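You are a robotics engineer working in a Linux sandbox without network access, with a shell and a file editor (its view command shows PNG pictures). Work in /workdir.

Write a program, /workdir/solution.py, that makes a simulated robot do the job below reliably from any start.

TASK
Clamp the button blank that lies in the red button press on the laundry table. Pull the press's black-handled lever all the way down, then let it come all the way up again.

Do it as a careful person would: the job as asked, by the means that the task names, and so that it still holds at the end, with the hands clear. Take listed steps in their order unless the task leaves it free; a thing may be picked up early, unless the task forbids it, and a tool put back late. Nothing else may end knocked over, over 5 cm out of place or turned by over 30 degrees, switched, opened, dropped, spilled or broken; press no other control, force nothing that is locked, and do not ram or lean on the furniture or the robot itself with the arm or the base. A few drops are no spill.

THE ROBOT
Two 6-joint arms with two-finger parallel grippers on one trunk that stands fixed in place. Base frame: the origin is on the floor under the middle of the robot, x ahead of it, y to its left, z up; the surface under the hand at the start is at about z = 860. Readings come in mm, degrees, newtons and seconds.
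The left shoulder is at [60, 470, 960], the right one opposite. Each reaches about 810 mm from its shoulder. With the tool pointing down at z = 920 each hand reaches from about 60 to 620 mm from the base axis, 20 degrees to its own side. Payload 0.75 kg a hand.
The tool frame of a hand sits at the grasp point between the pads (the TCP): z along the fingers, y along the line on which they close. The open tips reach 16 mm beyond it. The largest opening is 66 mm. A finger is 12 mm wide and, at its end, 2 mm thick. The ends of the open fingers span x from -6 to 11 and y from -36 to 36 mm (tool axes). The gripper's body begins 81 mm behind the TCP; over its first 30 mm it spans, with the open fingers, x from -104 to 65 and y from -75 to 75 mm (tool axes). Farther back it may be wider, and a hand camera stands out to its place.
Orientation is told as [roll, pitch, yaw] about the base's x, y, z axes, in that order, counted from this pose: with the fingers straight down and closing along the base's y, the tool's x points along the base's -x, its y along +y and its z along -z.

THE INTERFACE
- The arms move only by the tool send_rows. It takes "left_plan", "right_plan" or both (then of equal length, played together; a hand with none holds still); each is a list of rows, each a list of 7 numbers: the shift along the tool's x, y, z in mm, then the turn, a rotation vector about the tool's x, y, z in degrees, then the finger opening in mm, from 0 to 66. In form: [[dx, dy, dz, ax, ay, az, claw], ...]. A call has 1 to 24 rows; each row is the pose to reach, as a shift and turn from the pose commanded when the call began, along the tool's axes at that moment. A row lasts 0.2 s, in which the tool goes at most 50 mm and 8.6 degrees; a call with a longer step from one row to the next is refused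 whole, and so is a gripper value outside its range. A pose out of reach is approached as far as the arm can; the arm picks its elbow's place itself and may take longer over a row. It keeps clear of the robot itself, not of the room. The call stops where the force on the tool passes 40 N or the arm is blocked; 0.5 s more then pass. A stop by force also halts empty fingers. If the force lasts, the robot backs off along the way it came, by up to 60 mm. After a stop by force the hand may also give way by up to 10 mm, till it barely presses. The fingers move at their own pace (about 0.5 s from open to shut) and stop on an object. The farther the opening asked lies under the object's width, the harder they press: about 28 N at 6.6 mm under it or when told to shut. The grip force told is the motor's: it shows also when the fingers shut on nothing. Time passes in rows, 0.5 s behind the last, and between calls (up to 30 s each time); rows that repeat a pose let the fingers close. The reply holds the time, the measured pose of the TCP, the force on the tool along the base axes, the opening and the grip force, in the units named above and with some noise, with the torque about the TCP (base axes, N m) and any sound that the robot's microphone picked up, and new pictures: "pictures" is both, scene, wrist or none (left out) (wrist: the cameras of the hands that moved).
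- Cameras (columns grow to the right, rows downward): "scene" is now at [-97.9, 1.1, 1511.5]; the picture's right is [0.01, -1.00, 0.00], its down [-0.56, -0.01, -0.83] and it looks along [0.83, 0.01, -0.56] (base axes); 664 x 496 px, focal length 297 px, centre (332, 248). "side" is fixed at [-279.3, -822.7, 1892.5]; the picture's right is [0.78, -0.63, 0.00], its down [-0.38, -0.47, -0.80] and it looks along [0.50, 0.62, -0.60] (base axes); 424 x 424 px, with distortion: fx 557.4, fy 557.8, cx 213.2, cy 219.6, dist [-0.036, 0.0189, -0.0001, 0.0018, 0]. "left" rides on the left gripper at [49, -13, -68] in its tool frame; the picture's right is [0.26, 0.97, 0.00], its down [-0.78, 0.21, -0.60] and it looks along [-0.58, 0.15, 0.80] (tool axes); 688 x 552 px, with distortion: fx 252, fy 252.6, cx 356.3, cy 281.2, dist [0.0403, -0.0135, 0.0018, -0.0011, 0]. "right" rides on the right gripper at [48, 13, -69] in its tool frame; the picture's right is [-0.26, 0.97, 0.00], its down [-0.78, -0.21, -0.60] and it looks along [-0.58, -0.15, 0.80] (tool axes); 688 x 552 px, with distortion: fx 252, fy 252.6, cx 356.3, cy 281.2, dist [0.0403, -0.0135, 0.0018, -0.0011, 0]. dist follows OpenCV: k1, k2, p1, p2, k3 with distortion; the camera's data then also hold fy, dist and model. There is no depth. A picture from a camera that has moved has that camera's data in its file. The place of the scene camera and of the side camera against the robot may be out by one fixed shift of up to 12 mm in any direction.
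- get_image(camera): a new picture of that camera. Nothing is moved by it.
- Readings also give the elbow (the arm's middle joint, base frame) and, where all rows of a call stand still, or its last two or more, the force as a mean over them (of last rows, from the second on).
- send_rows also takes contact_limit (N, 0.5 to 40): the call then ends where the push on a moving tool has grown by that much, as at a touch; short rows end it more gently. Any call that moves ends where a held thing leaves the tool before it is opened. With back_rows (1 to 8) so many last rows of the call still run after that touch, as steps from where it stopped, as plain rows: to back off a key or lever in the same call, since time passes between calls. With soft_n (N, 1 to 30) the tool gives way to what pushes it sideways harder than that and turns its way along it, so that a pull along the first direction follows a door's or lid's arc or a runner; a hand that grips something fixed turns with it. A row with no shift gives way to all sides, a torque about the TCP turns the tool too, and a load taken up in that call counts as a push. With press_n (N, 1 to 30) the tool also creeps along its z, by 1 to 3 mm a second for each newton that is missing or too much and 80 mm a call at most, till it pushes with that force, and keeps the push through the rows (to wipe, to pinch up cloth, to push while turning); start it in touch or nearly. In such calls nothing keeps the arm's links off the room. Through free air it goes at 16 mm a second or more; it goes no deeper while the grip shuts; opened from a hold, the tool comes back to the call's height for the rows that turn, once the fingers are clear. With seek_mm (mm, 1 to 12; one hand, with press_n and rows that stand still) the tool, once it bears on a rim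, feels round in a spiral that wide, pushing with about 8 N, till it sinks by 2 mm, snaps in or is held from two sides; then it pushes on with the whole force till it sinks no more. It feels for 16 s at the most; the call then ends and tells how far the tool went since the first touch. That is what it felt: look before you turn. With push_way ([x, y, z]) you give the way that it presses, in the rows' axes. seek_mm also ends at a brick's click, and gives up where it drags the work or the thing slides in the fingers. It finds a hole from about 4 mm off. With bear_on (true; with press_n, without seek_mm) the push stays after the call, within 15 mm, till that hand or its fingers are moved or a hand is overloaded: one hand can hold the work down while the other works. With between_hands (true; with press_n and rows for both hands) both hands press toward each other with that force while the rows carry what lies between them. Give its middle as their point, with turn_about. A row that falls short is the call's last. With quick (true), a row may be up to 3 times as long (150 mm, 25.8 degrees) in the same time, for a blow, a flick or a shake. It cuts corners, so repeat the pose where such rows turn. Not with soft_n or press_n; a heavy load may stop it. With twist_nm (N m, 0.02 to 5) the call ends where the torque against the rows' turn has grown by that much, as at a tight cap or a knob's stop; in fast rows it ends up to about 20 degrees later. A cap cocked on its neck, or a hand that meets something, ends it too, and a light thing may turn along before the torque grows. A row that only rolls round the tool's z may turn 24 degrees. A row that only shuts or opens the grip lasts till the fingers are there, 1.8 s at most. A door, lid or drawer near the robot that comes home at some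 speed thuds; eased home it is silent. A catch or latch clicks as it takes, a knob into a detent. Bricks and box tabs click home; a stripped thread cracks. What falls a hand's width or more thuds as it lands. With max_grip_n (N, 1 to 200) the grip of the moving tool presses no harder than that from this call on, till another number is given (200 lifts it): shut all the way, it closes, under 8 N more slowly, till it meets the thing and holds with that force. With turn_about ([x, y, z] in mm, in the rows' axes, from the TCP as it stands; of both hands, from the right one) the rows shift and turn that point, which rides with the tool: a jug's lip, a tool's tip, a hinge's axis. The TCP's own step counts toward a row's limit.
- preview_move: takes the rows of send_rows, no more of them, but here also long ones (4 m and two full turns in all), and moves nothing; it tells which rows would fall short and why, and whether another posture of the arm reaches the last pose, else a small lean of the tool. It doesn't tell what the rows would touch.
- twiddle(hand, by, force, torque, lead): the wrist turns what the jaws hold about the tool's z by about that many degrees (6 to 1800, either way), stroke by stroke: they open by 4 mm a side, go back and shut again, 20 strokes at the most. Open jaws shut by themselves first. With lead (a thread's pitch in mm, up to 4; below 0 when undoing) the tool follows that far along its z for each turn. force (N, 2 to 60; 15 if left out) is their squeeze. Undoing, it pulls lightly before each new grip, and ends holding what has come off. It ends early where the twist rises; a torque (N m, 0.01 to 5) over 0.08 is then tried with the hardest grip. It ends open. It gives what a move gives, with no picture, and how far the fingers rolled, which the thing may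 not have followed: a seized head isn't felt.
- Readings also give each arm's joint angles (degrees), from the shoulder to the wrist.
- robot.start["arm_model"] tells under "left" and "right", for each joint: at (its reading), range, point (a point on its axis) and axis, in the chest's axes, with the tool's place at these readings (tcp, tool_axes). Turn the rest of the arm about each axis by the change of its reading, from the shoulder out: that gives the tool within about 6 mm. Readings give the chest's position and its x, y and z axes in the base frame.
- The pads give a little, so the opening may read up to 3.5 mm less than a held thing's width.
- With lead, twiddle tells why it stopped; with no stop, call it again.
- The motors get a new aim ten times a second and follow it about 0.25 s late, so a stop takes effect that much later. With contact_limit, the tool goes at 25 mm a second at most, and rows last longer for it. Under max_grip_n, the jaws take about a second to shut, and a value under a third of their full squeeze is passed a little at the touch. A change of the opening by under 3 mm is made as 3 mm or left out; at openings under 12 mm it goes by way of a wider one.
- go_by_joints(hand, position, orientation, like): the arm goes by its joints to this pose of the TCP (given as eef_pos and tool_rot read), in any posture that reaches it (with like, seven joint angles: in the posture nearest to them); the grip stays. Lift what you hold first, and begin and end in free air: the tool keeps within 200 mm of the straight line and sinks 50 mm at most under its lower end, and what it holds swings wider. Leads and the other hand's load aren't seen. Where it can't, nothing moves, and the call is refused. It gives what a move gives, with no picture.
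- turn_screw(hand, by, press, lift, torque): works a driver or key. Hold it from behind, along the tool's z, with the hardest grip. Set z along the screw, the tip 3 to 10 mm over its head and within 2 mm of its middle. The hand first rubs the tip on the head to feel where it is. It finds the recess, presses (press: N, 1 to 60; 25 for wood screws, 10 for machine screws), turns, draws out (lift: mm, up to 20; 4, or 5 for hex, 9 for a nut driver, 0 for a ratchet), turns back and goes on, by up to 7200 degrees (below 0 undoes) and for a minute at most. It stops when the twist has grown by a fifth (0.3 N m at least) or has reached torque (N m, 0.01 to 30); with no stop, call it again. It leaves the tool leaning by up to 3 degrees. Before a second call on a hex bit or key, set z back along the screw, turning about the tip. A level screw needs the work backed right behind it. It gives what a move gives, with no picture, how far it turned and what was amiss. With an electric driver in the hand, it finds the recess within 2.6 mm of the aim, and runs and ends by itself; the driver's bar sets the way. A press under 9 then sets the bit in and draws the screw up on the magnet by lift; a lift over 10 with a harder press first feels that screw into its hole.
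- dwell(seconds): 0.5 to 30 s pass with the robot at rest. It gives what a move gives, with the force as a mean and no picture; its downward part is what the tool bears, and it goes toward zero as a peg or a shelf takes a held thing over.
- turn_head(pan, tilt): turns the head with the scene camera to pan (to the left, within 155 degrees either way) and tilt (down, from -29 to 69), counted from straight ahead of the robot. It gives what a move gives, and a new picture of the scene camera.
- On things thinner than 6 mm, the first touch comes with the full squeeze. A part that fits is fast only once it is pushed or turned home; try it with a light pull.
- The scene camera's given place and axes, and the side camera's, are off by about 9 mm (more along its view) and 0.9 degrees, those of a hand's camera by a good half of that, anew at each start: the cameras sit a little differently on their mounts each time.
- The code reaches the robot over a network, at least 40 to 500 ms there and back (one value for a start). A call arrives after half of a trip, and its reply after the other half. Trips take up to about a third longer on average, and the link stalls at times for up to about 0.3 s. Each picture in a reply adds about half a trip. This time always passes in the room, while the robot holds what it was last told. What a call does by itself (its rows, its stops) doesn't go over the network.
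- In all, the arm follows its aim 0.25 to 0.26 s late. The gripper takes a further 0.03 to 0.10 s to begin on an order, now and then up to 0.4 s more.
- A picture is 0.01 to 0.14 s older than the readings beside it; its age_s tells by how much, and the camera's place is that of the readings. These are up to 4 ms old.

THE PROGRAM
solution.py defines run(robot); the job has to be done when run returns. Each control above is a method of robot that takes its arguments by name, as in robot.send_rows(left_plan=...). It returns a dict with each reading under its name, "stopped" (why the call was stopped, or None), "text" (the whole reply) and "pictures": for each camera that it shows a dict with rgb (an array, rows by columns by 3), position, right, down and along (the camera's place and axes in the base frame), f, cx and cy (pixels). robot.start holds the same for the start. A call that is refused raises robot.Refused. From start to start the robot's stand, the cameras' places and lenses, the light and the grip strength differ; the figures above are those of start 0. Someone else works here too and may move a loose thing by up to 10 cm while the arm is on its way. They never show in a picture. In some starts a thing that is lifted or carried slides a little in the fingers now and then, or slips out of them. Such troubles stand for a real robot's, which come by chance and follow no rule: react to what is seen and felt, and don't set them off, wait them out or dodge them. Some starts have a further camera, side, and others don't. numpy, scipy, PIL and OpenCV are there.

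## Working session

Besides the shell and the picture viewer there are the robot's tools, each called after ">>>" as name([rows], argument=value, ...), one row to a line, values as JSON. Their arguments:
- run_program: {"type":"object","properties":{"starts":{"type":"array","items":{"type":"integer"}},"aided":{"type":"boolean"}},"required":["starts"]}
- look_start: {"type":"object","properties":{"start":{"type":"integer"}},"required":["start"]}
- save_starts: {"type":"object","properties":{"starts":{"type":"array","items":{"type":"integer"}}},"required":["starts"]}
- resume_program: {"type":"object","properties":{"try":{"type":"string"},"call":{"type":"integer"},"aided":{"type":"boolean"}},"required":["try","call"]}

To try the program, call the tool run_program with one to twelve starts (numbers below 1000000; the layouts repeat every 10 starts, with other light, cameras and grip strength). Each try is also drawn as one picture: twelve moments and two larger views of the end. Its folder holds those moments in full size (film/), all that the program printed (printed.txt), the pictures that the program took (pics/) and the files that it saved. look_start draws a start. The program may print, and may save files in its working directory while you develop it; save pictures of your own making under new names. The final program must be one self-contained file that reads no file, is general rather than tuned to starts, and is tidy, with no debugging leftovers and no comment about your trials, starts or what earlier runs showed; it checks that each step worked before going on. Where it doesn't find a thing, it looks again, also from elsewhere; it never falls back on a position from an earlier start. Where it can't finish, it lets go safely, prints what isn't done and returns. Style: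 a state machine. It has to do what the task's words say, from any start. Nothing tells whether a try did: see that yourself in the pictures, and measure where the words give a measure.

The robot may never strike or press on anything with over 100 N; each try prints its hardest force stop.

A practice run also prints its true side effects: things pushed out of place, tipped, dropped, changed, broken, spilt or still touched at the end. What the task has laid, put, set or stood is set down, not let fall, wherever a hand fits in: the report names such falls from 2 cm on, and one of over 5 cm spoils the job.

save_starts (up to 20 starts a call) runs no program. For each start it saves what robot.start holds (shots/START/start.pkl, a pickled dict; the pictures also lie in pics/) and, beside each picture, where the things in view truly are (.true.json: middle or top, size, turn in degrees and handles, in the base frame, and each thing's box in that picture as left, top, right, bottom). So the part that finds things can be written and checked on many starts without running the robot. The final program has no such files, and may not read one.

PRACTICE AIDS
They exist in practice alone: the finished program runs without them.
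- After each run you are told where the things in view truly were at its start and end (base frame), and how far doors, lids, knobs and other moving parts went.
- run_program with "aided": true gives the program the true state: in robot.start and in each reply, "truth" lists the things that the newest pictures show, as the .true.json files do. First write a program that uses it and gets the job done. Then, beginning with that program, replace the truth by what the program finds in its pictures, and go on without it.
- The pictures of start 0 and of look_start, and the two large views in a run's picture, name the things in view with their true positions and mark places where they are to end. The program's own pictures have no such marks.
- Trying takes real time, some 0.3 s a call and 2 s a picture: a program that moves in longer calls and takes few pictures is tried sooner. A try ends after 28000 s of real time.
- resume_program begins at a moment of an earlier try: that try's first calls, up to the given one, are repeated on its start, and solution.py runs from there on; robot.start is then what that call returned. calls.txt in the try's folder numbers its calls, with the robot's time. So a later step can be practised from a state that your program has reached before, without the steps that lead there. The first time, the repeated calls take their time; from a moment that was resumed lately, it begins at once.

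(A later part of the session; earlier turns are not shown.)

View /workdir/dev/m0.png

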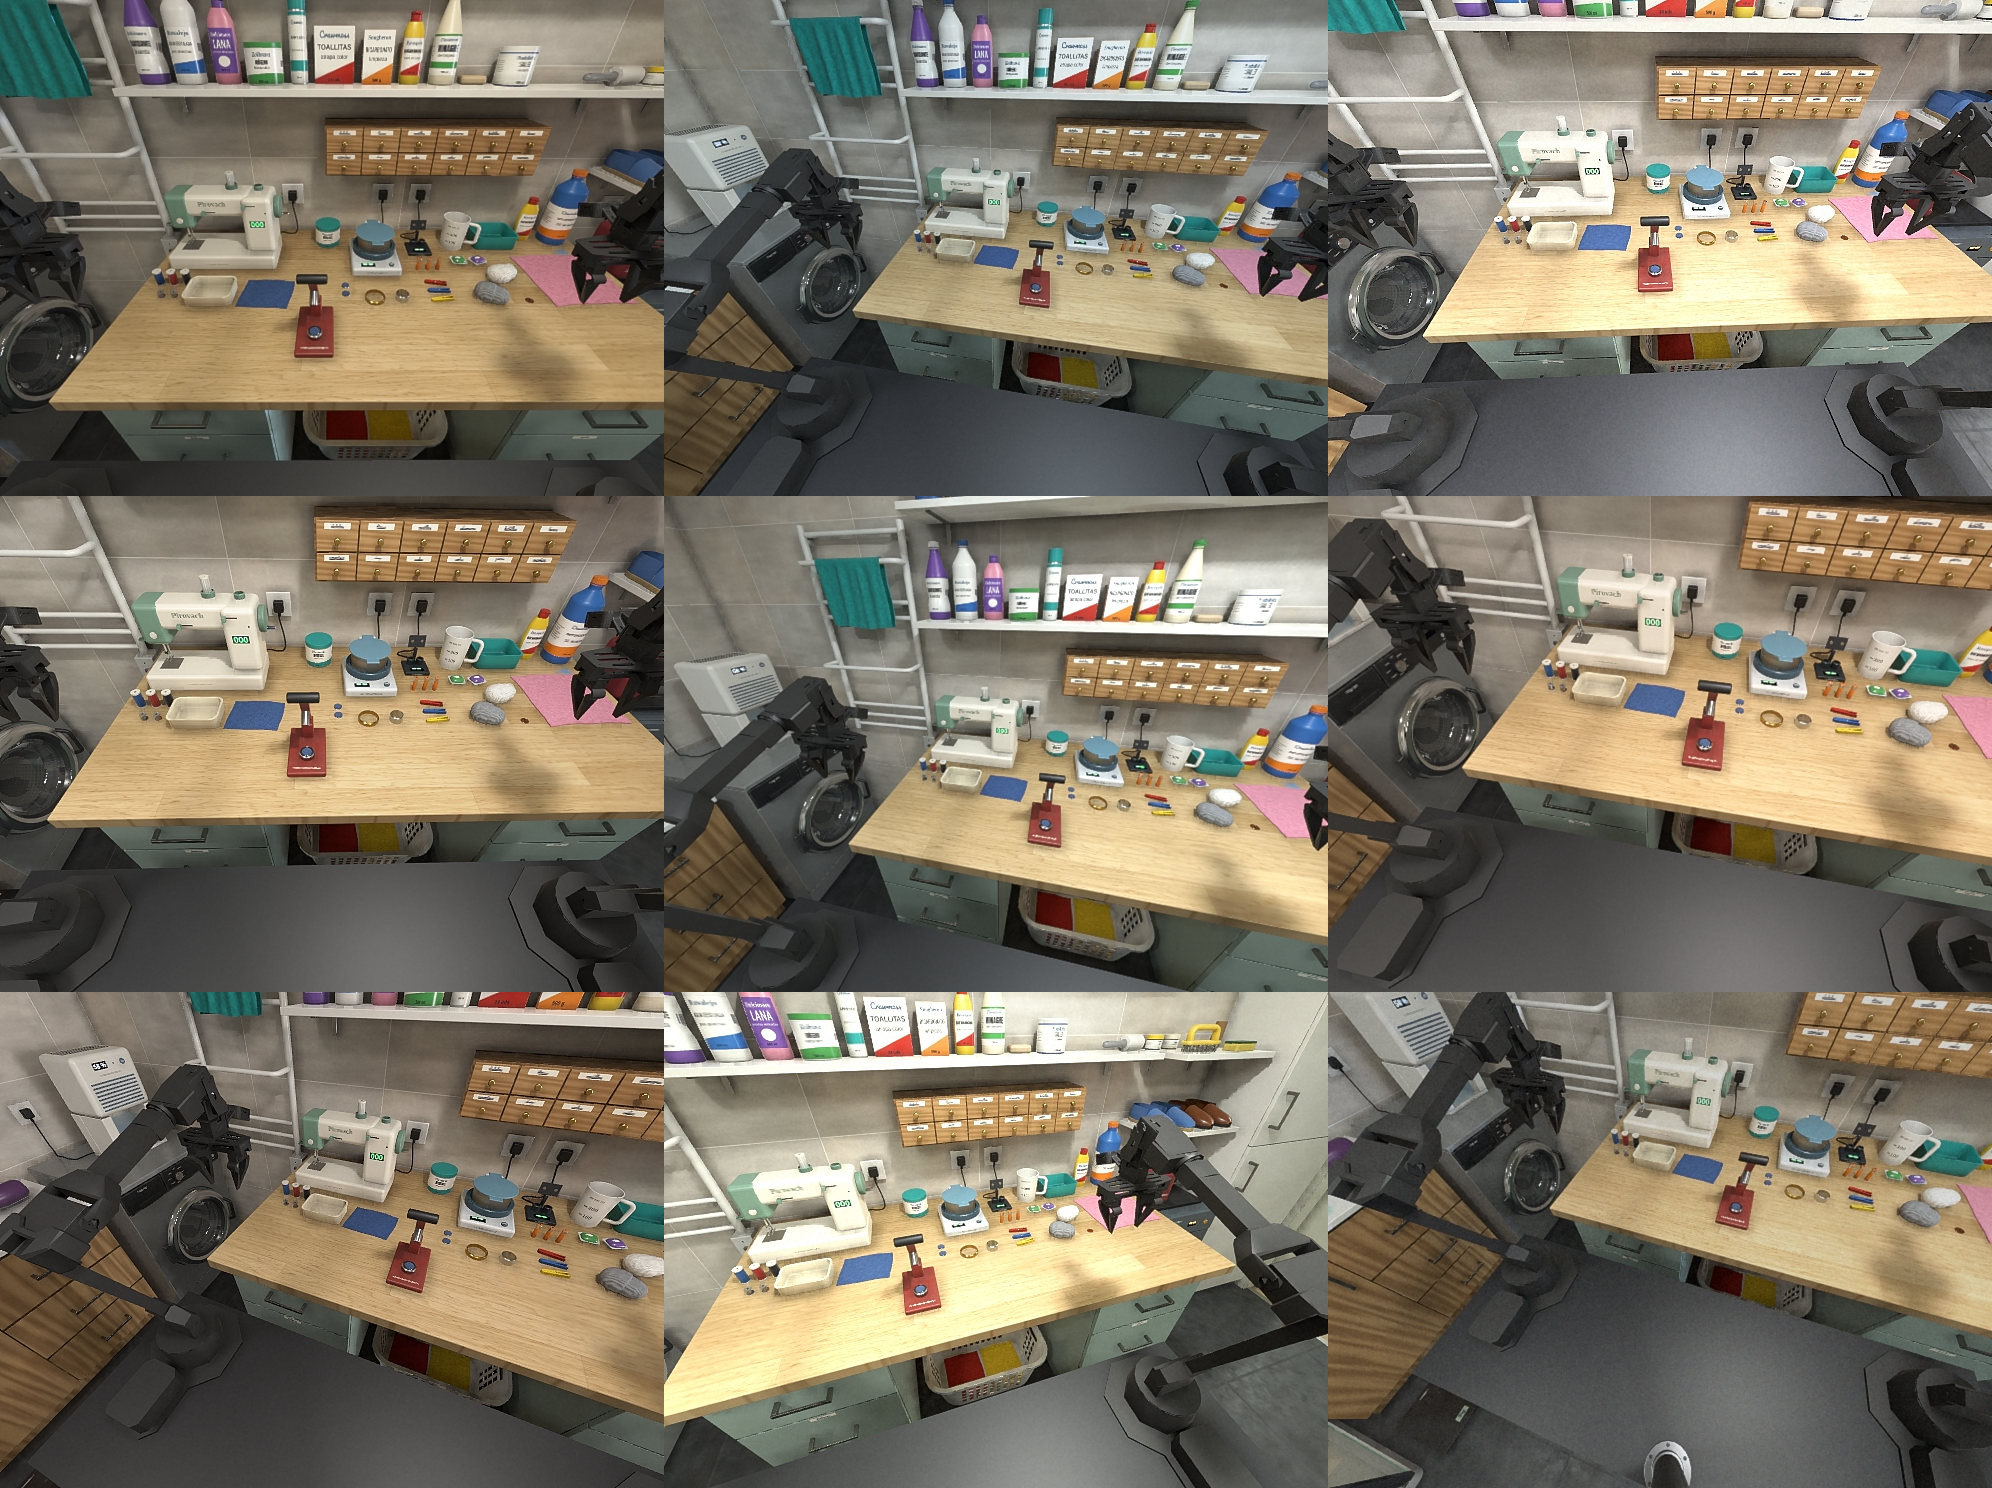

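View /workdir/dev/c.png

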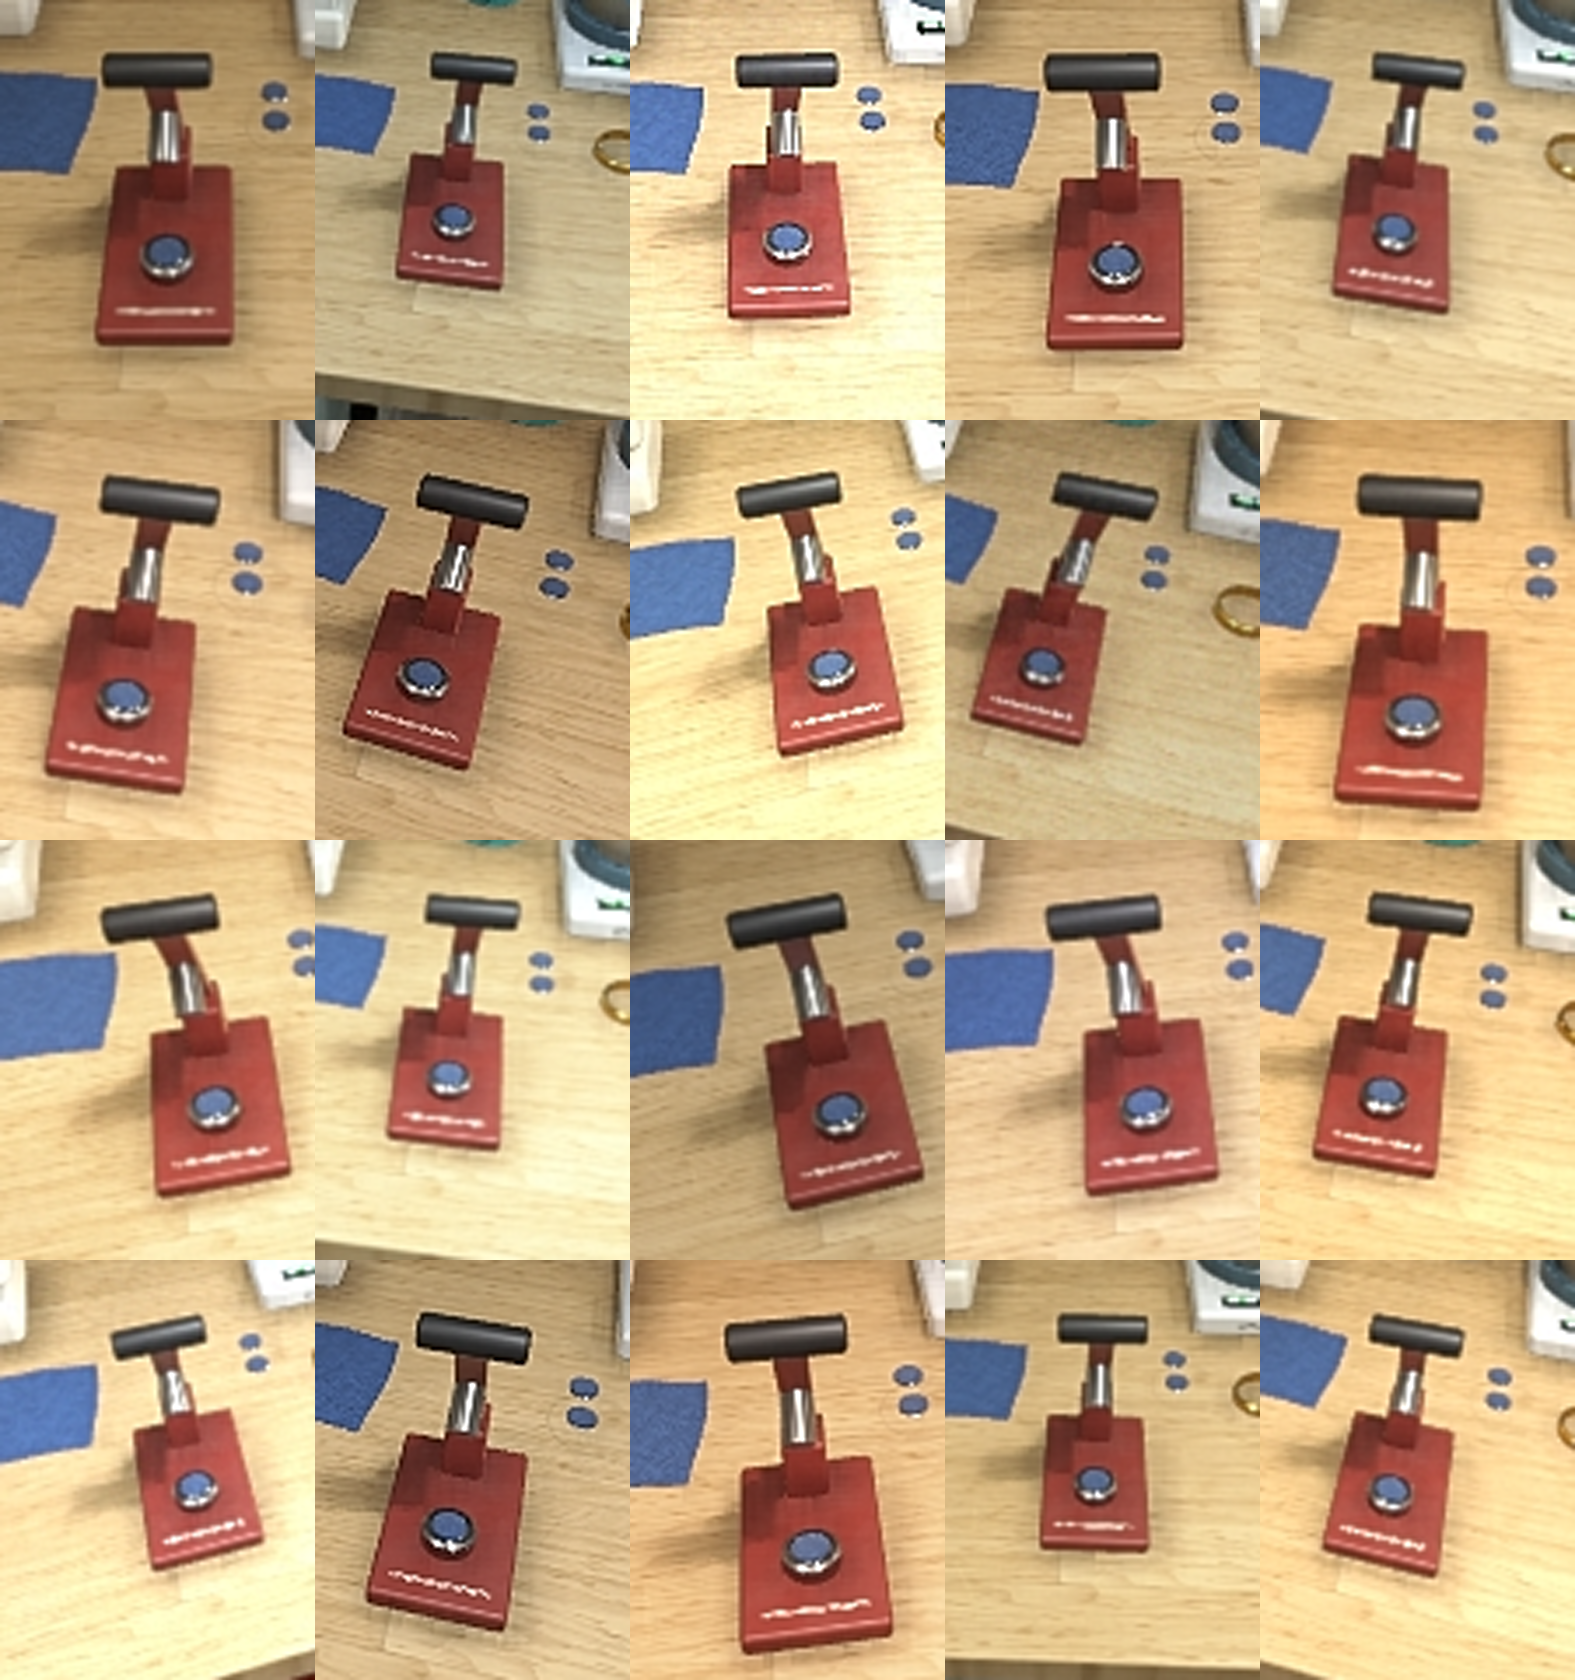

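```bash
cd /workdir; cat shots/10/pics/000_left.true.json; echo; cat > dev/kin.py <<'E'
import pickle,numpy as np
from scipy.spatial.transform import Rotation as Ro
from scipy.optimize import least_squares
s=pickle.load(open('/workdir/shots/0/start.pkl','rb'))
AM=s['arm_model'];CH=np.array([0,0,960.])
def fk(hand,q,full=False):
    m=AM[hand];R=np.eye(3);t=np.zeros(3);P=[];A=[]
    for i in range(7):
        a=np.array(m['axis'][i]);p=np.array(m['point'][i])
        P.append(R@p+t+CH);A.append(R@a)
        if not a.any():continue
        r=Ro.from_rotvec(a/np.linalg.norm(a)*np.radians(q[i]-m['at'][i])).as_matrix()
        t=R@(p-r@p)+t;R=R@r
    pos=R@np.array(m['tcp'])+t+CH;rot=R@np.array(m['tool_axes']).T
    return (pos,rot,np.array(P),np.array(A)) if full else (pos,rot)
def ik(hand,p,R,q0):
    idx=[0,1,3,4,5,6];rg=np.array(AM[hand]['range'])[idx]
    def f(x):
        q=np.zeros(7);q[idx]=x;pp,RR=fk(hand,q)
        return np.r_[pp-p,Ro.from_matrix(RR@R.T).as_rotvec()*200]
    r=least_squares(f,np.clip(np.array(q0,float)[idx],rg[:,0]+.1,rg[:,1]-.1),bounds=(rg[:,0],rg[:,1]))
    q=np.zeros(7);q[idx]=r.x
    return q,np.linalg.norm(r.fun)
def tool(hand,dip,lean,flip):
    s=1 if hand=='left' else -1
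    d,b=np.radians([dip,lean])
    z=np.cos(b)*np.array([np.cos(d),0,-np.sin(d)])+np.sin(b)*np.array([0,-s,0])
    y=flip*np.array([np.sin(d),0,np.cos(d)])
    return np.c_[np.cross(y,z),y,z]
if __name__=='__main__':
    np.set_printoptions(precision=0,suppress=True,linewidth=200)
    for hand,piv in (('left',[535,40,937]),('right',[585,-10,937])):
      for lean in (0,20,40,60):
        for flip in (1,-1):
            print(hand,lean,flip)
            q=[45,0,0,80,0,50,0]
            if hand=='right': q=[45,0,0,80,0,50,0]
            for a,dip in ((55,55),(30,40),(0,25)):
                p=np.array(piv)+175*np.array([-np.cos(np.radians(a)),0,np.sin(np.radians(a))])
                R=tool(hand,dip,lean,flip)
                q,e=ik(hand,p,R,q);print('   ',a,dip,q,round(e,1),R[:,0]*100)
E
python dev/kin.py
```

```text
{"time_s": 0.0, "things": [{"name": "button press lever", "centre": [469.0, 40.0, 1026.0], "handles": [[435.0, 40.0, 1080.0]], "moves": "turns", "axis": [0.0, -1.0, 0.0], "pivot": [535.0, 40.0, 937.0], "now": -55.0, "shut_open": [-55.0, 0.0], "box": [192, 286, 254, 342]}, {"name": "button blank", "centre": [450.0, 40.0, 892.0], "size": [26.0, 26.0, 5.0], "yaw": 90.0, "tilt": 0, "foot_top_z": [890.0, 895.0], "box": [247, 250, 263, 263]}, {"name": "rolled sports sock pair", "centre": [612.0, -497.0, 883.0], "corners": [[572.0, -526.0, 879.0], [603.0, -547.0, 879.0], [653.0, -478.0, 882.0], [609.0, -453.0, 880.0]], "top_z": 912.0}, {"name": "peg arm", "centre": [598.0, -347.0, 865.0], "moves": "turns", "axis": [0.0, 0.0, 1.0], "pivot": [602.0, -350.0, 865.0], "now": -0.0, "shut_open": [0.0, 14.0]}, {"name": "button press", "centre": [475.0, 40.0, 894.0], "size": [100.0, 170.0, 68.0], "yaw": -90.0, "tilt": 0, "foot_top_z": [860.0, 928.0], "box": [230, 218, 290,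 315]}, {"name": "clothes peg", "centre": [606.0, -349.0, 865.0], "size": [72.0, 7.0, 10.0], "yaw": -82.0, "tilt": 0, "foot_top_z": [860.0, 870.0]}, {"name": "coin", "centre": [600.0, -620.0, 861.0], "size": [24.0, 24.0, 2.0], "yaw": 90.0, "tilt": 0, "foot_top_z": [860.0, 862.0]}]}
left 0 1
    55 55 [ 59.  32.   0.  47. -30.  83. -32.] 0.0 [ -0. 100.   0.]
    30 40 [ 68.  22.   0.  80. -51.  66.  -5.] 0.0 [ -0. 100.   0.]
    0 25 [ 75.  29.   0.  95. -76.  64.  28.] 0.0 [ -0. 100.   0.]
left 0 -1
    55 55 [ 59.  32.   0.  47. -30.  83. 148.] 0.0 [   0. -100.    0.]
    30 40 [ 68.  22.   0.  79. -51.  66. 175.] 0.7 [   0. -100.    0.]
    0 25 [ 71.  30.   0.  81. -57.  65. 175.] 68.1 [   0. -100.    0.]
left 20 1
    55 55 [ 54.  18.   0.  70. -16.  55. -38.] 0.0 [ 20.  94. -28.]
    30 40 [ 64.  12.   0.  97. -53.  38.  -2.] 0.0 [ 26.  94. -22.]
    0 25 [  70.   21.    0.  111. -100.   44.   47.] 0.0 [ 31.  94. -14.]
left 20 -1
    55 55 [ 54.  18.   0.  71. -16.  55. 142.] 0.0 [-20. -94.  28.]
    30 40 [ 63.  12.   0.  96. -51.  38. 175.] 3.5 [-26. -94.  22.]
    0 25 [ 65.  18.   0. 100. -58.  35. 175.] 70.1 [-31. -94.  14.]
left 40 1
    55 55 [ 46.  12.   0.  85.  13.  33. -64.] 0.0 [ 37.  77. -53.]
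    30 40 [ 56.   7.   0. 109. -58.   8.  -0.] 0.0 [ 49.  77. -41.]
    0 25 [  62.   17.    0.  122. -146.   34.   84.] 0.0 [ 58.  77. -27.]
left 40 -1
    55 55 [ 46.  12.   0.  85.  13.  33. 115.] 0.0 [-37. -77.  53.]
    30 40 [ 55.   7.   0. 108. -53.   8. 175.] 1.3 [-49. -77.  41.]
    0 25 [ 56.  12.   0. 111. -63.   6. 175.] 67.8 [-58. -77.  27.]
left 60 1
    55 55 [  39.   12.    0.   94.   69.   32. -119.] 0.0 [ 50.  50. -71.]
    30 40 [  46.    8.    0.  112.  112.   22. -175.] 7.3 [ 66.  50. -56.]
    0 25 [  48.   13.    0.  112.  102.   18. -175.] 73.2 [ 78.  50. -37.]
left 60 -1
    55 55 [39. 12.  0. 94. 69. 32. 61.] 0.0 [-50. -50.  71.]
    30 40 [ 46.   8.   0. 114. 122.  22.  -5.] 0.0 [-66. -50.  56.]
    0 25 [ 51.  20.   0. 125. 163.  43. -58.] 0.0 [-78. -50.  37.]
right 0 1
    55 55 [ 56.  52.   0.  11. -29.  93. 138.] 12.3 [ -0. 100.   0.]
    30 40 [ 64.  32.   0.  63. -49.  67. 167.] 0.0 [ -0. 100.   0.]
    0 25 [ 68.  40.   0.  68. -60.  66. 175.] 49.8 [ -0. 100.   0.]
right 0 -1
    55 55 [ 56.  52.   0.  11. -29.  93. -42.] 12.3 [   0. -100.    0.]
    30 40 [ 64.  33.   0.  63. -49.  67. -13.] 0.0 [   0. -100.    0.]
    0 25 [ 70.  37.   0.  82. -75.  62.  20.] 0.0 [   0. -100.    0.]
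right 20 1
    55 55 [ 51.  32.   0.  49. -13.  62. 137.] 0.0 [-20.  94.  28.]
    30 40 [ 60.  21.   0.  83. -47.  38. 168.] 0.0 [-26.  94.  22.]
    0 25 [ 62.  27.   0.  89. -60.  35. 175.] 56.8 [-31.  94.  14.]
right 20 -1
    55 55 [ 51.  32.   0.  49. -13.  62. -43.] 0.0 [ 20. -94. -28.]
    30 40 [ 60.  21.   0.  83. -47.  38. -12.] 0.0 [ 26. -94. -22.]
    0 25 [ 65.  28.   0. 100. -98.  40.  40.] 0.0 [ 31. -94. -14.]
right 40 1
    55 55 [ 45.  23.   0.  68.  14.  39. 115.] 0.0 [-37.  77.  53.]
    30 40 [ 52.  16.   0.  95. -26.   9. 147.] 0.0 [-49.  77.  41.]
    0 25 [ 57.  24.   0. 110.  31. -28.  84.] 0.0 [-58.  77.  27.]
right 40 -1
    55 55 [ 45.  23.   0.  68.  14.  39. -65.] 0.0 [ 37. -77. -53.]
    30 40 [ 52.  16.   0.  95. -27.   9. -33.] 0.0 [ 49. -77. -41.]
    0 25 [ 57.  24.   0. 110.  31. -28. -97.] 0.0 [ 58. -77. -27.]
right 60 1
    55 55 [38. 23.  0. 77. 62. 35. 69.] 0.0 [-50.  50.  71.]
    30 40 [ 44.  18.   0. 100. 109.  22.   8.] 0.0 [-66.  50.  56.]
    0 25 [ 48.  26.   0. 112. 156.  38. -52.] 0.0 [-78.  50.  37.]
right 60 -1
    55 55 [  38.   23.    0.   77.   62.   35. -111.] 0.0 [ 50. -50. -71.]
    30 40 [  44.   18.    0.  100.  109.   22. -172.] 0.0 [ 66. -50. -56.]
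    0 25 [  46.   23.    0.  100.  101.   19. -175.] 62.2 [ 78. -50. -37.]
```

```bash
cd /workdir; python -c "
import cv2,numpy as np
a=[cv2.resize(cv2.imread(f'shots/{i}/pics/000_side.png'),None,fx=1.5,fy=1.5,interpolation=cv2.INTER_CUBIC) for i in (0,1,2,3,4,10)]
cv2.imwrite('dev/s.png',np.vstack([np.hstack(a[:3]),np.hstack(a[3:])]))"
```

```text
(no output)
```

View /workdir/dev/s.png

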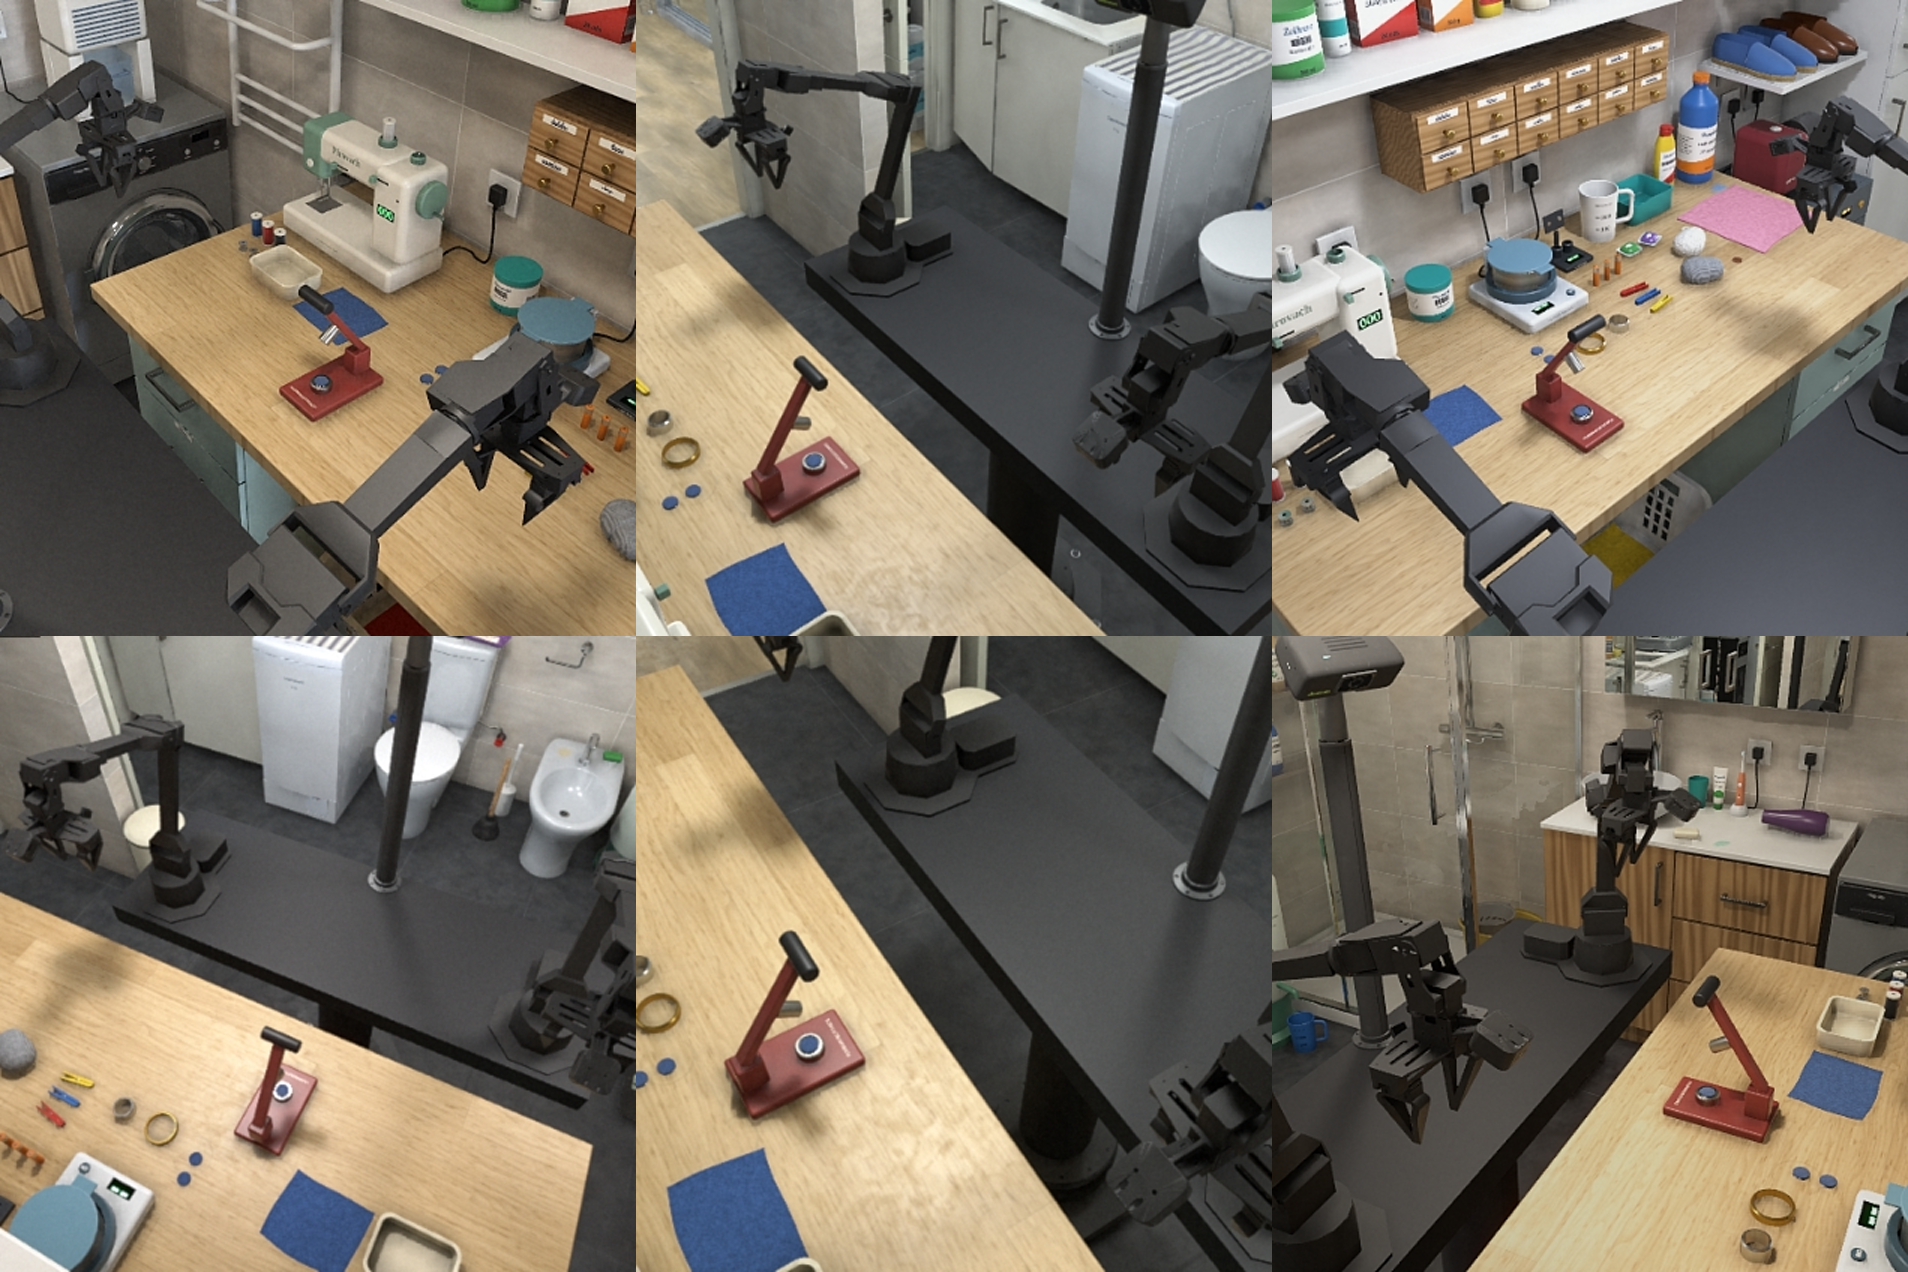

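View /workdir/shots/10/pics/000_left.png

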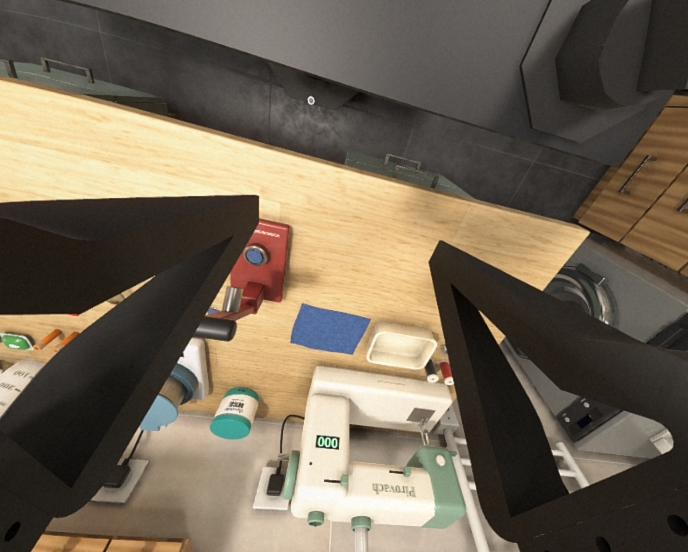

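```bash
cd /workdir; cat > solution.py <<'E'
import numpy as np, pickle
from scipy.spatial.transform import Rotation as Ro
np.set_printoptions(precision=1,suppress=True,linewidth=200)
R0=np.diag([-1.,1,-1])
def rot(rpy): return Ro.from_euler('xyz',rpy,degrees=True).as_matrix()@R0
def rpy(R): return Ro.from_matrix(R@R0.T).as_euler('xyz',degrees=True)
def tool(hand,dip,lean):
    s=1 if hand=='left' else -1
    d,b=np.radians([dip,lean])
    z=np.cos(b)*np.array([np.cos(d),0,-np.sin(d)])+np.sin(b)*np.array([0,-s,0])
    y=s*np.array([np.sin(d),0,np.cos(d)])
    return np.c_[np.cross(y,z),y,z]
LOG=[]
class Arm:
    def __init__(s,robot,hand): s.r=robot;s.h=hand;s.w=66
    def show(s,tag,o):
        h=s.h;LOG.append((tag,o,s.p.copy(),s.R.copy()))
        t=[x for x in o.get('truth',[]) if 'lever' in x['name']] if isinstance(o.get('truth'),list) else o.get('truth')
        p=np.array(o[h+'_eef_pos']);R=rot(o[h+'_tool_rot'])
        print(tag,'t',o['time'],'p',p,'err',p-s.p,np.degrees(Ro.from_matrix(R@s.R.T).as_rotvec()),'F',o[h+'_ft_force'],'w',o[h+'_width'],o[h+'_grip_force'],'stop',o['stopped'],[(x['now'],x['handles'],x['pivot']) for x in t] if t else None)
        ex=[l for l in o['text'].split('\n') if not l.startswith(('left_','right_','time','chest','head'))]
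        if ex: print('    ',ex)
        s.o=o
    def joints(s,p,R,like=None):
        k={} if like is None else dict(like=like)
        o=s.r.go_by_joints(hand=s.h,position=[float(x) for x in p],orientation=[float(x) for x in rpy(R)],**k)
        s.p=np.array(p,float);s.R=R;s.show('joints',o);return o
    def rows(s,poses,tag='',w=None,**k):
        if w is not None:s.w=w
        rows=[[float(x) for x in np.r_[s.R.T@(p-s.p),np.degrees(Ro.from_matrix(s.R.T@R).as_rotvec()),s.w]] for p,R in poses]
        o=s.r.send_rows(**{s.h+'_plan':rows},**k)
        s.p,s.R=poses[-1];s.show(tag,o);return o
    def line(s,p,R,step=15,hold=2,**k):
        rv=Ro.from_matrix(s.R.T@R).as_rotvec()
        n=int(max(1,np.ceil(np.linalg.norm(p-s.p)/step),np.ceil(np.degrees(np.linalg.norm(rv))/5)))
        return s.rows([(s.p+(p-s.p)*i/n,s.R@Ro.from_rotvec(rv*i/n).as_matrix()) for i in list(range(1,n+1))+[n]*hold],**k)
def run(robot):
    t=[x for x in robot.start['truth'] if 'lever' in x['name']][0]
    piv=np.array(t['pivot']);hand='left' if piv[1]>0 else 'right'
    a=Arm(robot,hand)
    H=lambda d:piv+175*np.array([-np.cos(np.radians(d)),0,np.sin(np.radians(d))])
    R=tool(hand,45,15)
    a.joints(H(55)-R[:,2]*90,R,like=[59,20,0,60,-30,70,-30])
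    a.line(a.p,R,pictures='both',tag='pre')
    a.line(H(55)-R[:,2]*45,R,pictures='both',tag='pre2')
    a.line(H(55),R,step=8,pictures='both',tag='at')
    a.rows([(a.p,a.R)]*4,w=0,pictures='both',tag='shut')
    for d in (50,40,30,20,10,5,0,-3,-6):
        o=a.line(H(d),tool(hand,45-(55-max(d,0))/55*23,15),step=6,pictures='both',tag=f'd{d}')
        if o['stopped']:break
    robot.get_image(camera='side')
    for d in (0,10,25,40,55):
        o=a.line(H(d),tool(hand,45-(55-max(d,0))/55*23,15),step=6,pictures='both',tag=f'u{d}')
    a.rows([(a.p,a.R)]*4,w=66,pictures='both',tag='open')
    a.line(H(55)-R[:,2]*90,R,pictures='both',tag='back')
    pickle.dump(LOG,open('log.pkl','wb'))
E
```

```text
(no output)
```

>>> run_program(starts=[0], aided=true)

```text
start 0: the program ran to its end; ended at 54 s after 22 calls; force stops 0; side effects: none; picture: runs/002_start0/film.png
truly, at the start (base frame, mm): button press lever middle [469.0, 40.0, 1026.0], turned to -55.0 degrees (shut -55.0, open 0.0); rolled sports sock pair middle [612.0, -497.0, 883.0]; steel bobbin middle [620.0, 490.0, 869.0], turned -90.0 degrees; peg arm middle [598.0, -347.0, 865.0], turned to -0.0 degrees (shut 0.0, open 14.0); steel bobbin middle [620.0, 530.0, 869.0], turned -90.0 degrees; notions tray middle [620.0, 370.0, 880.0], turned -90.0 degrees; clothes peg middle [606.0, -349.0, 865.0], turned -82.0 degrees; coin middle [600.0, -620.0, 861.0], turned 90.0 degrees
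truly, at the end (base frame, mm): button press lever middle [467.0, 41.0, 1026.0], turned to -55.0 degrees (shut -55.0, open 0.0); button blank middle [448.0, 41.0, 893.0], turned 89.0 degrees; button press middle [473.0, 41.0, 894.0], turned -91.0 degrees; button blank middle [630.0, -50.0, 862.0], turned 90.0 degrees; denim patch middle [633.0, 202.0, 861.0], its own corners [[573.0, 288.0, 862.0], [562.0, 130.0, 862.0], [689.0, 118.0, 863.0], [700.0, 276.0, 861.0]], 100% lying open; brass bangle middle [610.0, -140.0, 866.0], turned 90.0 degrees; button blank middle [670.0, -50.0, 862.0], turned 90.0 degrees; rolled sports sock pair middle [612.0, -497.0, 883.0]; peg arm middle [598.0, -347.0, 865.0], turned to -0.0 degrees (shut 0.0, open 14.0); clothes peg middle [606.0, -349.0, 865.0], turned -82.0 degrees; steel napkin ring middle [610.0, -225.0, 871.0], turned 90.0 degrees; bobbin winder slider middle [772.0, 275.0, 1095.0], slid to 0.0 (shut 0.0, open 30.0); coin middle [600.0, -620.0, 861.0], turned 90.0 degrees
truly, parts that move: button press lever turns from -55 (shut) to 0 (open) degrees: -55 at the start, -55 to -6.2 on the way, -55 at the end; peg arm turns from 0 (shut) to 14 (open) degrees: -0 at the start, -0 to -0 on the way, -0 at the end; bobbin winder slider slides from 0 (shut) to 30 (open) mm: 0 at the start, 0 to 0 on the way, 0 at the end; sewing machine handwheel turns from 0 (shut) to 360 (open) degrees: 0 at the start, 0 to 0 on the way, 0 at the end
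 joints allow a turn about the tool's z of: [210.0, -130.0]"]
d0 t 29.2 p [363.6  36.6 968.9] err [ 3.6 -3.4 31.9] [-0.9 -3.2 -1. ] F [-1.3, 4.2, 24.7] w 20.6 27.8 stop None [(-11.5, [[362.0, 42.0, 972.0]], [533.0, 40.0, 937.0])]
     ["left joints allow a turn about the tool's z of: [220.0, -130.0]"]
d-3 t 31.3 p [363.4  36.4 960.8] err [ 3.2 -3.6 33. ] [-0.9 -3.2 -0.9] F [-3.4, 5.8, 26.0] w 22.6 27.7 stop None [(-8.6, [[360.0, 42.0, 963.0]], [533.0, 40.0, 937.0])]
     ["left joints allow a turn about the tool's z of: [220.0, -130.0]"]
d-6 t 33.3 p [363.9  35.4 953.7] err [ 2.9 -4.6 35. ] [-0.8 -3.5 -1. ] F [-5.2, 8.1, 27.5] w 24.0 27.7 stop None [(-6.2, [[359.0, 42.0, 956.0]], [533.0, 40.0, 937.0])]
     ["left joints allow a turn about the tool's z of: [220.0, -120.0]"]
u0 t 36.2 p [363.9  35.6 958.9] err [ 3.9 -4.4 21.9] [ 0.3 -3.7 -1.4] F [1.3, 1.3, 14.2] w 22.6 27.8 stop None [(-7.9, [[360.0, 42.0, 961.0]], [533.0, 40.0, 937.0])]
     ["left joints allow a turn about the tool's z of: [220.0, -130.0]"]
u10 t 39.0 p [367.5  38.  983.2] err [ 4.8 -2.  15.8] [ 0.5 -3.2 -0.9] F [3.7, -0.5, 10.2] w 20.4 27.9 stop None [(-16.3, [[365.0, 42.0, 986.0]], [533.0, 40.0, 937.0])]
     ["left joints allow a turn about the tool's z of: [200.0, -140.0]"]
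u25 t 42.2 p [ 380.9   38.5 1015. ] err [ 4.5 -1.5  4. ] [ 2.  -2.3 -1.2] F [3.5, -1.4, 4.8] w 18.2 27.9 stop None [(-27.8, [[378.0, 42.0, 1019.0]], [533.0, 40.0, 937.0])]
     ["left joints allow a turn about the tool's z of: [180.0, -160.0]"]
u40 t 45.5 p [ 400.5   40.5 1042.2] err [-0.4  0.5 -7.3] [ 1.7 -0.3 -0.9] F [-0.2, 10.9, -0.4] w 18.0 28.0 stop None [(-38.9, [[397.0, 42.0, 1047.0]], [533.0, 40.0, 937.0])]
     ["left joints allow a turn about the tool's z of: [160.0, -180.0]"]
u55 t 48.7 p [ 433.    42.2 1069.3] err [ -1.6   2.2 -11.1] [ 1.7  0.7 -0.5] F [-10.9, 18.6, -1.7] w 18.0 28.2 stop None [(-52.7, [[427.0, 41.0, 1076.0]], [533.0, 40.0, 937.0])]
     ["left joints allow a turn about the tool's z of: [150.0, -200.0]"]
open t 50.9 p [ 433.8   41.3 1071.9] err [-0.8  1.3 -8.5] [0.8 0.7 0.1] F [-7.3, 11.3, -2.5] w 65.8 0.1 stop None [(-55.0, [[433.0, 41.0, 1080.0]], [533.0, 40.0, 937.0])]
     ["left joints allow a turn about the tool's z of: [150.0, -200.0]"]
back t 53.7 p [ 376.5   56.8 1121.3] err [  3.3  -6.5 -20.5] [1.9 1.2 0.1] F [10.0, -17.4, 5.9] w 65.8 0.1 stop None [(-55.0, [[433.0, 41.0, 1080.0]], [533.0, 40.0, 937.0])]
     ["left joints allow a turn about the tool's z of: [150.0, -200.0]"]
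```

```bash
cd /workdir; ls runs runs/002_start0 runs/002_start0/pics | head -100; grep -v "joints allow" runs/002_start0/printed.txt; grep -v "^[a-z]" runs/002_start0/printed.txt | sort | uniq | head -30; cat runs/002_start0/calls.txt | cut -c1-200
```

```text
runs:
002_start0

runs/002_start0:
calls.txt
film
film.png
log.pkl
pics
printed.txt
solution.py

runs/002_start0/pics:
000_left.json
000_left.png
000_right.json
000_right.png
000_scene.json
000_scene.png
000_side.json
000_side.png
002_left.json
002_left.png
002_scene.json
002_scene.png
003_left.json
003_left.png
003_scene.json
003_scene.png
004_left.json
004_left.png
004_scene.json
004_scene.png
005_left.json
005_left.png
005_scene.json
005_scene.png
006_left.json
006_left.png
006_scene.json
006_scene.png
007_left.json
007_left.png
007_scene.json
007_scene.png
008_left.json
008_left.png
008_scene.json
008_scene.png
009_left.json
009_left.png
009_scene.json
009_scene.png
010_left.json
010_left.png
010_scene.json
010_scene.png
011_left.json
011_left.png
011_scene.json
011_scene.png
012_left.json
012_left.png
012_scene.json
012_scene.png
013_left.json
013_left.png
013_scene.json
013_scene.png
014_left.json
014_left.png
014_scene.json
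014_scene.png
015_side.json
015_side.png
016_left.json
016_left.png
016_scene.json
016_scene.png
017_left.json
017_left.png
017_scene.json
017_scene.png
018_left.json
018_left.png
018_scene.json
018_scene.png
019_left.json
019_left.png
019_scene.json
019_scene.png
020_left.json
020_left.png
020_scene.json
020_scene.png
021_left.json
021_left.png
021_scene.json
021_scene.png
022_left.json
joints t 2.2 p [ 372.8   66.4 1133.1] err [-0.4  3.1 -8.7] [1.1 1.1 0.5] F [-6.0, 14.9, -7.4] w 66.0 0.1 stop None [(-55.0, [[435.0, 40.0, 1080.0]], [535.0, 40.0, 937.0])]
pre t 3.6 p [ 372.7   65.5 1134. ] err [-0.5  2.2 -7.8] [1.  0.9 0.4] F [-6.2, 13.2, -6.7] w 66.0 0.1 stop None [(-55.0, [[435.0, 40.0, 1080.0]], [535.0, 40.0, 937.0])]
pre2 t 5.8 p [ 402.2   52.7 1102.3] err [-1.7  1.1 -8.8] [1.2 0.8 0.2] F [-9.4, 14.2, -5.8] w 66.0 0.1 stop None [(-55.0, [[435.0, 40.0, 1080.0]], [535.0, 40.0, 937.0])]
at t 8.7 p [ 432.1   41.  1072.3] err [-2.5  1.  -8.1] [1.2 0.9 0.2] F [-10.5, 12.9, -5.2] w 66.0 0.2 stop None [(-55.0, [[435.0, 40.0, 1080.0]], [535.0, 40.0, 937.0])]
shut t 11.3 p [ 433.9   40.9 1073.8] err [-0.7  0.9 -6.6] [ 1.4  0.2 -0.2] F [-3.5, 4.5, 3.5] w 18.7 28.3 stop None [(-53.4, [[431.0, 40.0, 1078.0]], [535.0, 40.0, 937.0])]
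d50 t 13.5 p [ 426.    40.2 1068.4] err [ 3.5  0.2 -2.7] [ 1.3 -0.5 -0.7] F [6.0, -10.8, 12.9] w 18.7 28.3 stop None [(-50.3, [[423.0, 40.0, 1072.0]], [535.0, 40.0, 937.0])]
d40 t 16.3 p [ 403.3   38.9 1045.7] err [ 2.4 -1.1 -3.8] [ 1.5 -0.5 -0.8] F [8.0, -15.0, 10.1] w 18.5 27.7 stop None [(-39.9, [[401.0, 40.0, 1049.0]], [535.0, 40.0, 937.0])]
d30 t 19.1 p [ 387.9   38.  1026. ] err [ 4.5 -2.   1.5] [ 1.3 -1.  -1. ] F [11.4, -13.5, 7.7] w 18.2 28.0 stop None [(-31.9, [[386.0, 40.0, 1029.0]], [535.0, 40.0, 937.0])]
d20 t 22.0 p [ 377.1   38.6 1010.7] err [ 6.5 -1.4 13.8] [ 1.2 -2.  -1.4] F [12.2, -8.6, 13.2] w 18.2 27.7 stop None [(-26.0, [[376.0, 42.0, 1014.0]], [533.0, 40.0, 937.0])]
d10 t 24.8 p [369.2  37.5 992.5] err [ 6.5 -2.5 25.1] [ 0.5 -3.2 -1.3] F [4.6, -1.4, 20.4] w 18.7 28.0 stop None [(-19.6, [[368.0, 42.0, 996.0]], [533.0, 40.0, 937.0])]
d5 t 27.0 p [366.1  37.1 983.1] err [ 5.4 -2.9 30.8] [-0.1 -3.4 -1. ] F [1.7, 1.3, 24.1] w 19.2 27.6 stop None [(-16.3, [[365.0, 42.0, 986.0]], [533.0, 40.0, 937.0])]
d0 t 29.2 p [363.6  36.6 968.9] err [ 3.6 -3.4 31.9] [-0.9 -3.2 -1. ] F [-1.3, 4.2, 24.7] w 20.6 27.8 stop None [(-11.5, [[362.0, 42.0, 972.0]], [533.0, 40.0, 937.0])]
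d-3 t 31.3 p [363.4  36.4 960.8] err [ 3.2 -3.6 33. ] [-0.9 -3.2 -0.9] F [-3.4, 5.8, 26.0] w 22.6 27.7 stop None [(-8.6, [[360.0, 42.0, 963.0]], [533.0, 40.0, 937.0])]
d-6 t 33.3 p [363.9  35.4 953.7] err [ 2.9 -4.6 35. ] [-0.8 -3.5 -1. ] F [-5.2, 8.1, 27.5] w 24.0 27.7 stop None [(-6.2, [[359.0, 42.0, 956.0]], [533.0, 40.0, 937.0])]
u0 t 36.2 p [363.9  35.6 958.9] err [ 3.9 -4.4 21.9] [ 0.3 -3.7 -1.4] F [1.3, 1.3, 14.2] w 22.6 27.8 stop None [(-7.9, [[360.0, 42.0, 961.0]], [533.0, 40.0, 937.0])]
u10 t 39.0 p [367.5  38.  983.2] err [ 4.8 -2.  15.8] [ 0.5 -3.2 -0.9] F [3.7, -0.5, 10.2] w 20.4 27.9 stop None [(-16.3, [[365.0, 42.0, 986.0]], [533.0, 40.0, 937.0])]
u25 t 42.2 p [ 380.9   38.5 1015. ] err [ 4.5 -1.5  4. ] [ 2.  -2.3 -1.2] F [3.5, -1.4, 4.8] w 18.2 27.9 stop None [(-27.8, [[378.0, 42.0, 1019.0]], [533.0, 40.0, 937.0])]
u40 t 45.5 p [ 400.5   40.5 1042.2] err [-0.4  0.5 -7.3] [ 1.7 -0.3 -0.9] F [-0.2, 10.9, -0.4] w 18.0 28.0 stop None [(-38.9, [[397.0, 42.0, 1047.0]], [533.0, 40.0, 937.0])]
u55 t 48.7 p [ 433.    42.2 1069.3] err [ -1.6   2.2 -11.1] [ 1.7  0.7 -0.5] F [-10.9, 18.6, -1.7] w 18.0 28.2 stop None [(-52.7, [[427.0, 41.0, 1076.0]], [533.0, 40.0, 937.0])]
open t 50.9 p [ 433.8   41.3 1071.9] err [-0.8  1.3 -8.5] [0.8 0.7 0.1] F [-7.3, 11.3, -2.5] w 65.8 0.1 stop None [(-55.0, [[433.0, 41.0, 1080.0]], [533.0, 40.0, 937.0])]
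back t 53.7 p [ 376.5   56.8 1121.3] err [  3.3  -6.5 -20.5] [1.9 1.2 0.1] F [10.0, -17.4, 5.9] w 65.8 0.1 stop None [(-55.0, [[433.0, 41.0, 1080.0]], [533.0, 40.0, 937.0])]
     ["left joints allow a turn about the tool's z of: [150.0, -190.0]"]
     ["left joints allow a turn about the tool's z of: [150.0, -200.0]"]
     ["left joints allow a turn about the tool's z of: [160.0, -180.0]"]
     ["left joints allow a turn about the tool's z of: [180.0, -160.0]"]
     ["left joints allow a turn about the tool's z of: [180.0, -170.0]"]
     ["left joints allow a turn about the tool's z of: [190.0, -150.0]"]
     ["left joints allow a turn about the tool's z of: [200.0, -140.0]"]
     ["left joints allow a turn about the tool's z of: [210.0, -130.0]"]
     ["left joints allow a turn about the tool's z of: [220.0, -120.0]"]
     ["left joints allow a turn about the tool's z of: [220.0, -130.0]"]
1 2.2 s go_by_joints
2 3.6 s send_rows
3 5.8 s send_rows
4 8.7 s send_rows
5 11.3 s send_rows
6 13.5 s send_rows
7 16.3 s send_rows
8 19.1 s send_rows
9 22.0 s send_rows
10 24.8 s send_rows
11 27.0 s send_rows
12 29.2 s send_rows
13 31.3 s send_rows
14 33.3 s send_rows
15 34.0 s get_image
16 36.2 s send_rows
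17 39.0 s send_rows
18 42.2 s send_rows
19 45.5 s send_rows
20 48.7 s send_rows
21 50.9 s send_rows
22 53.7 s send_rows
```

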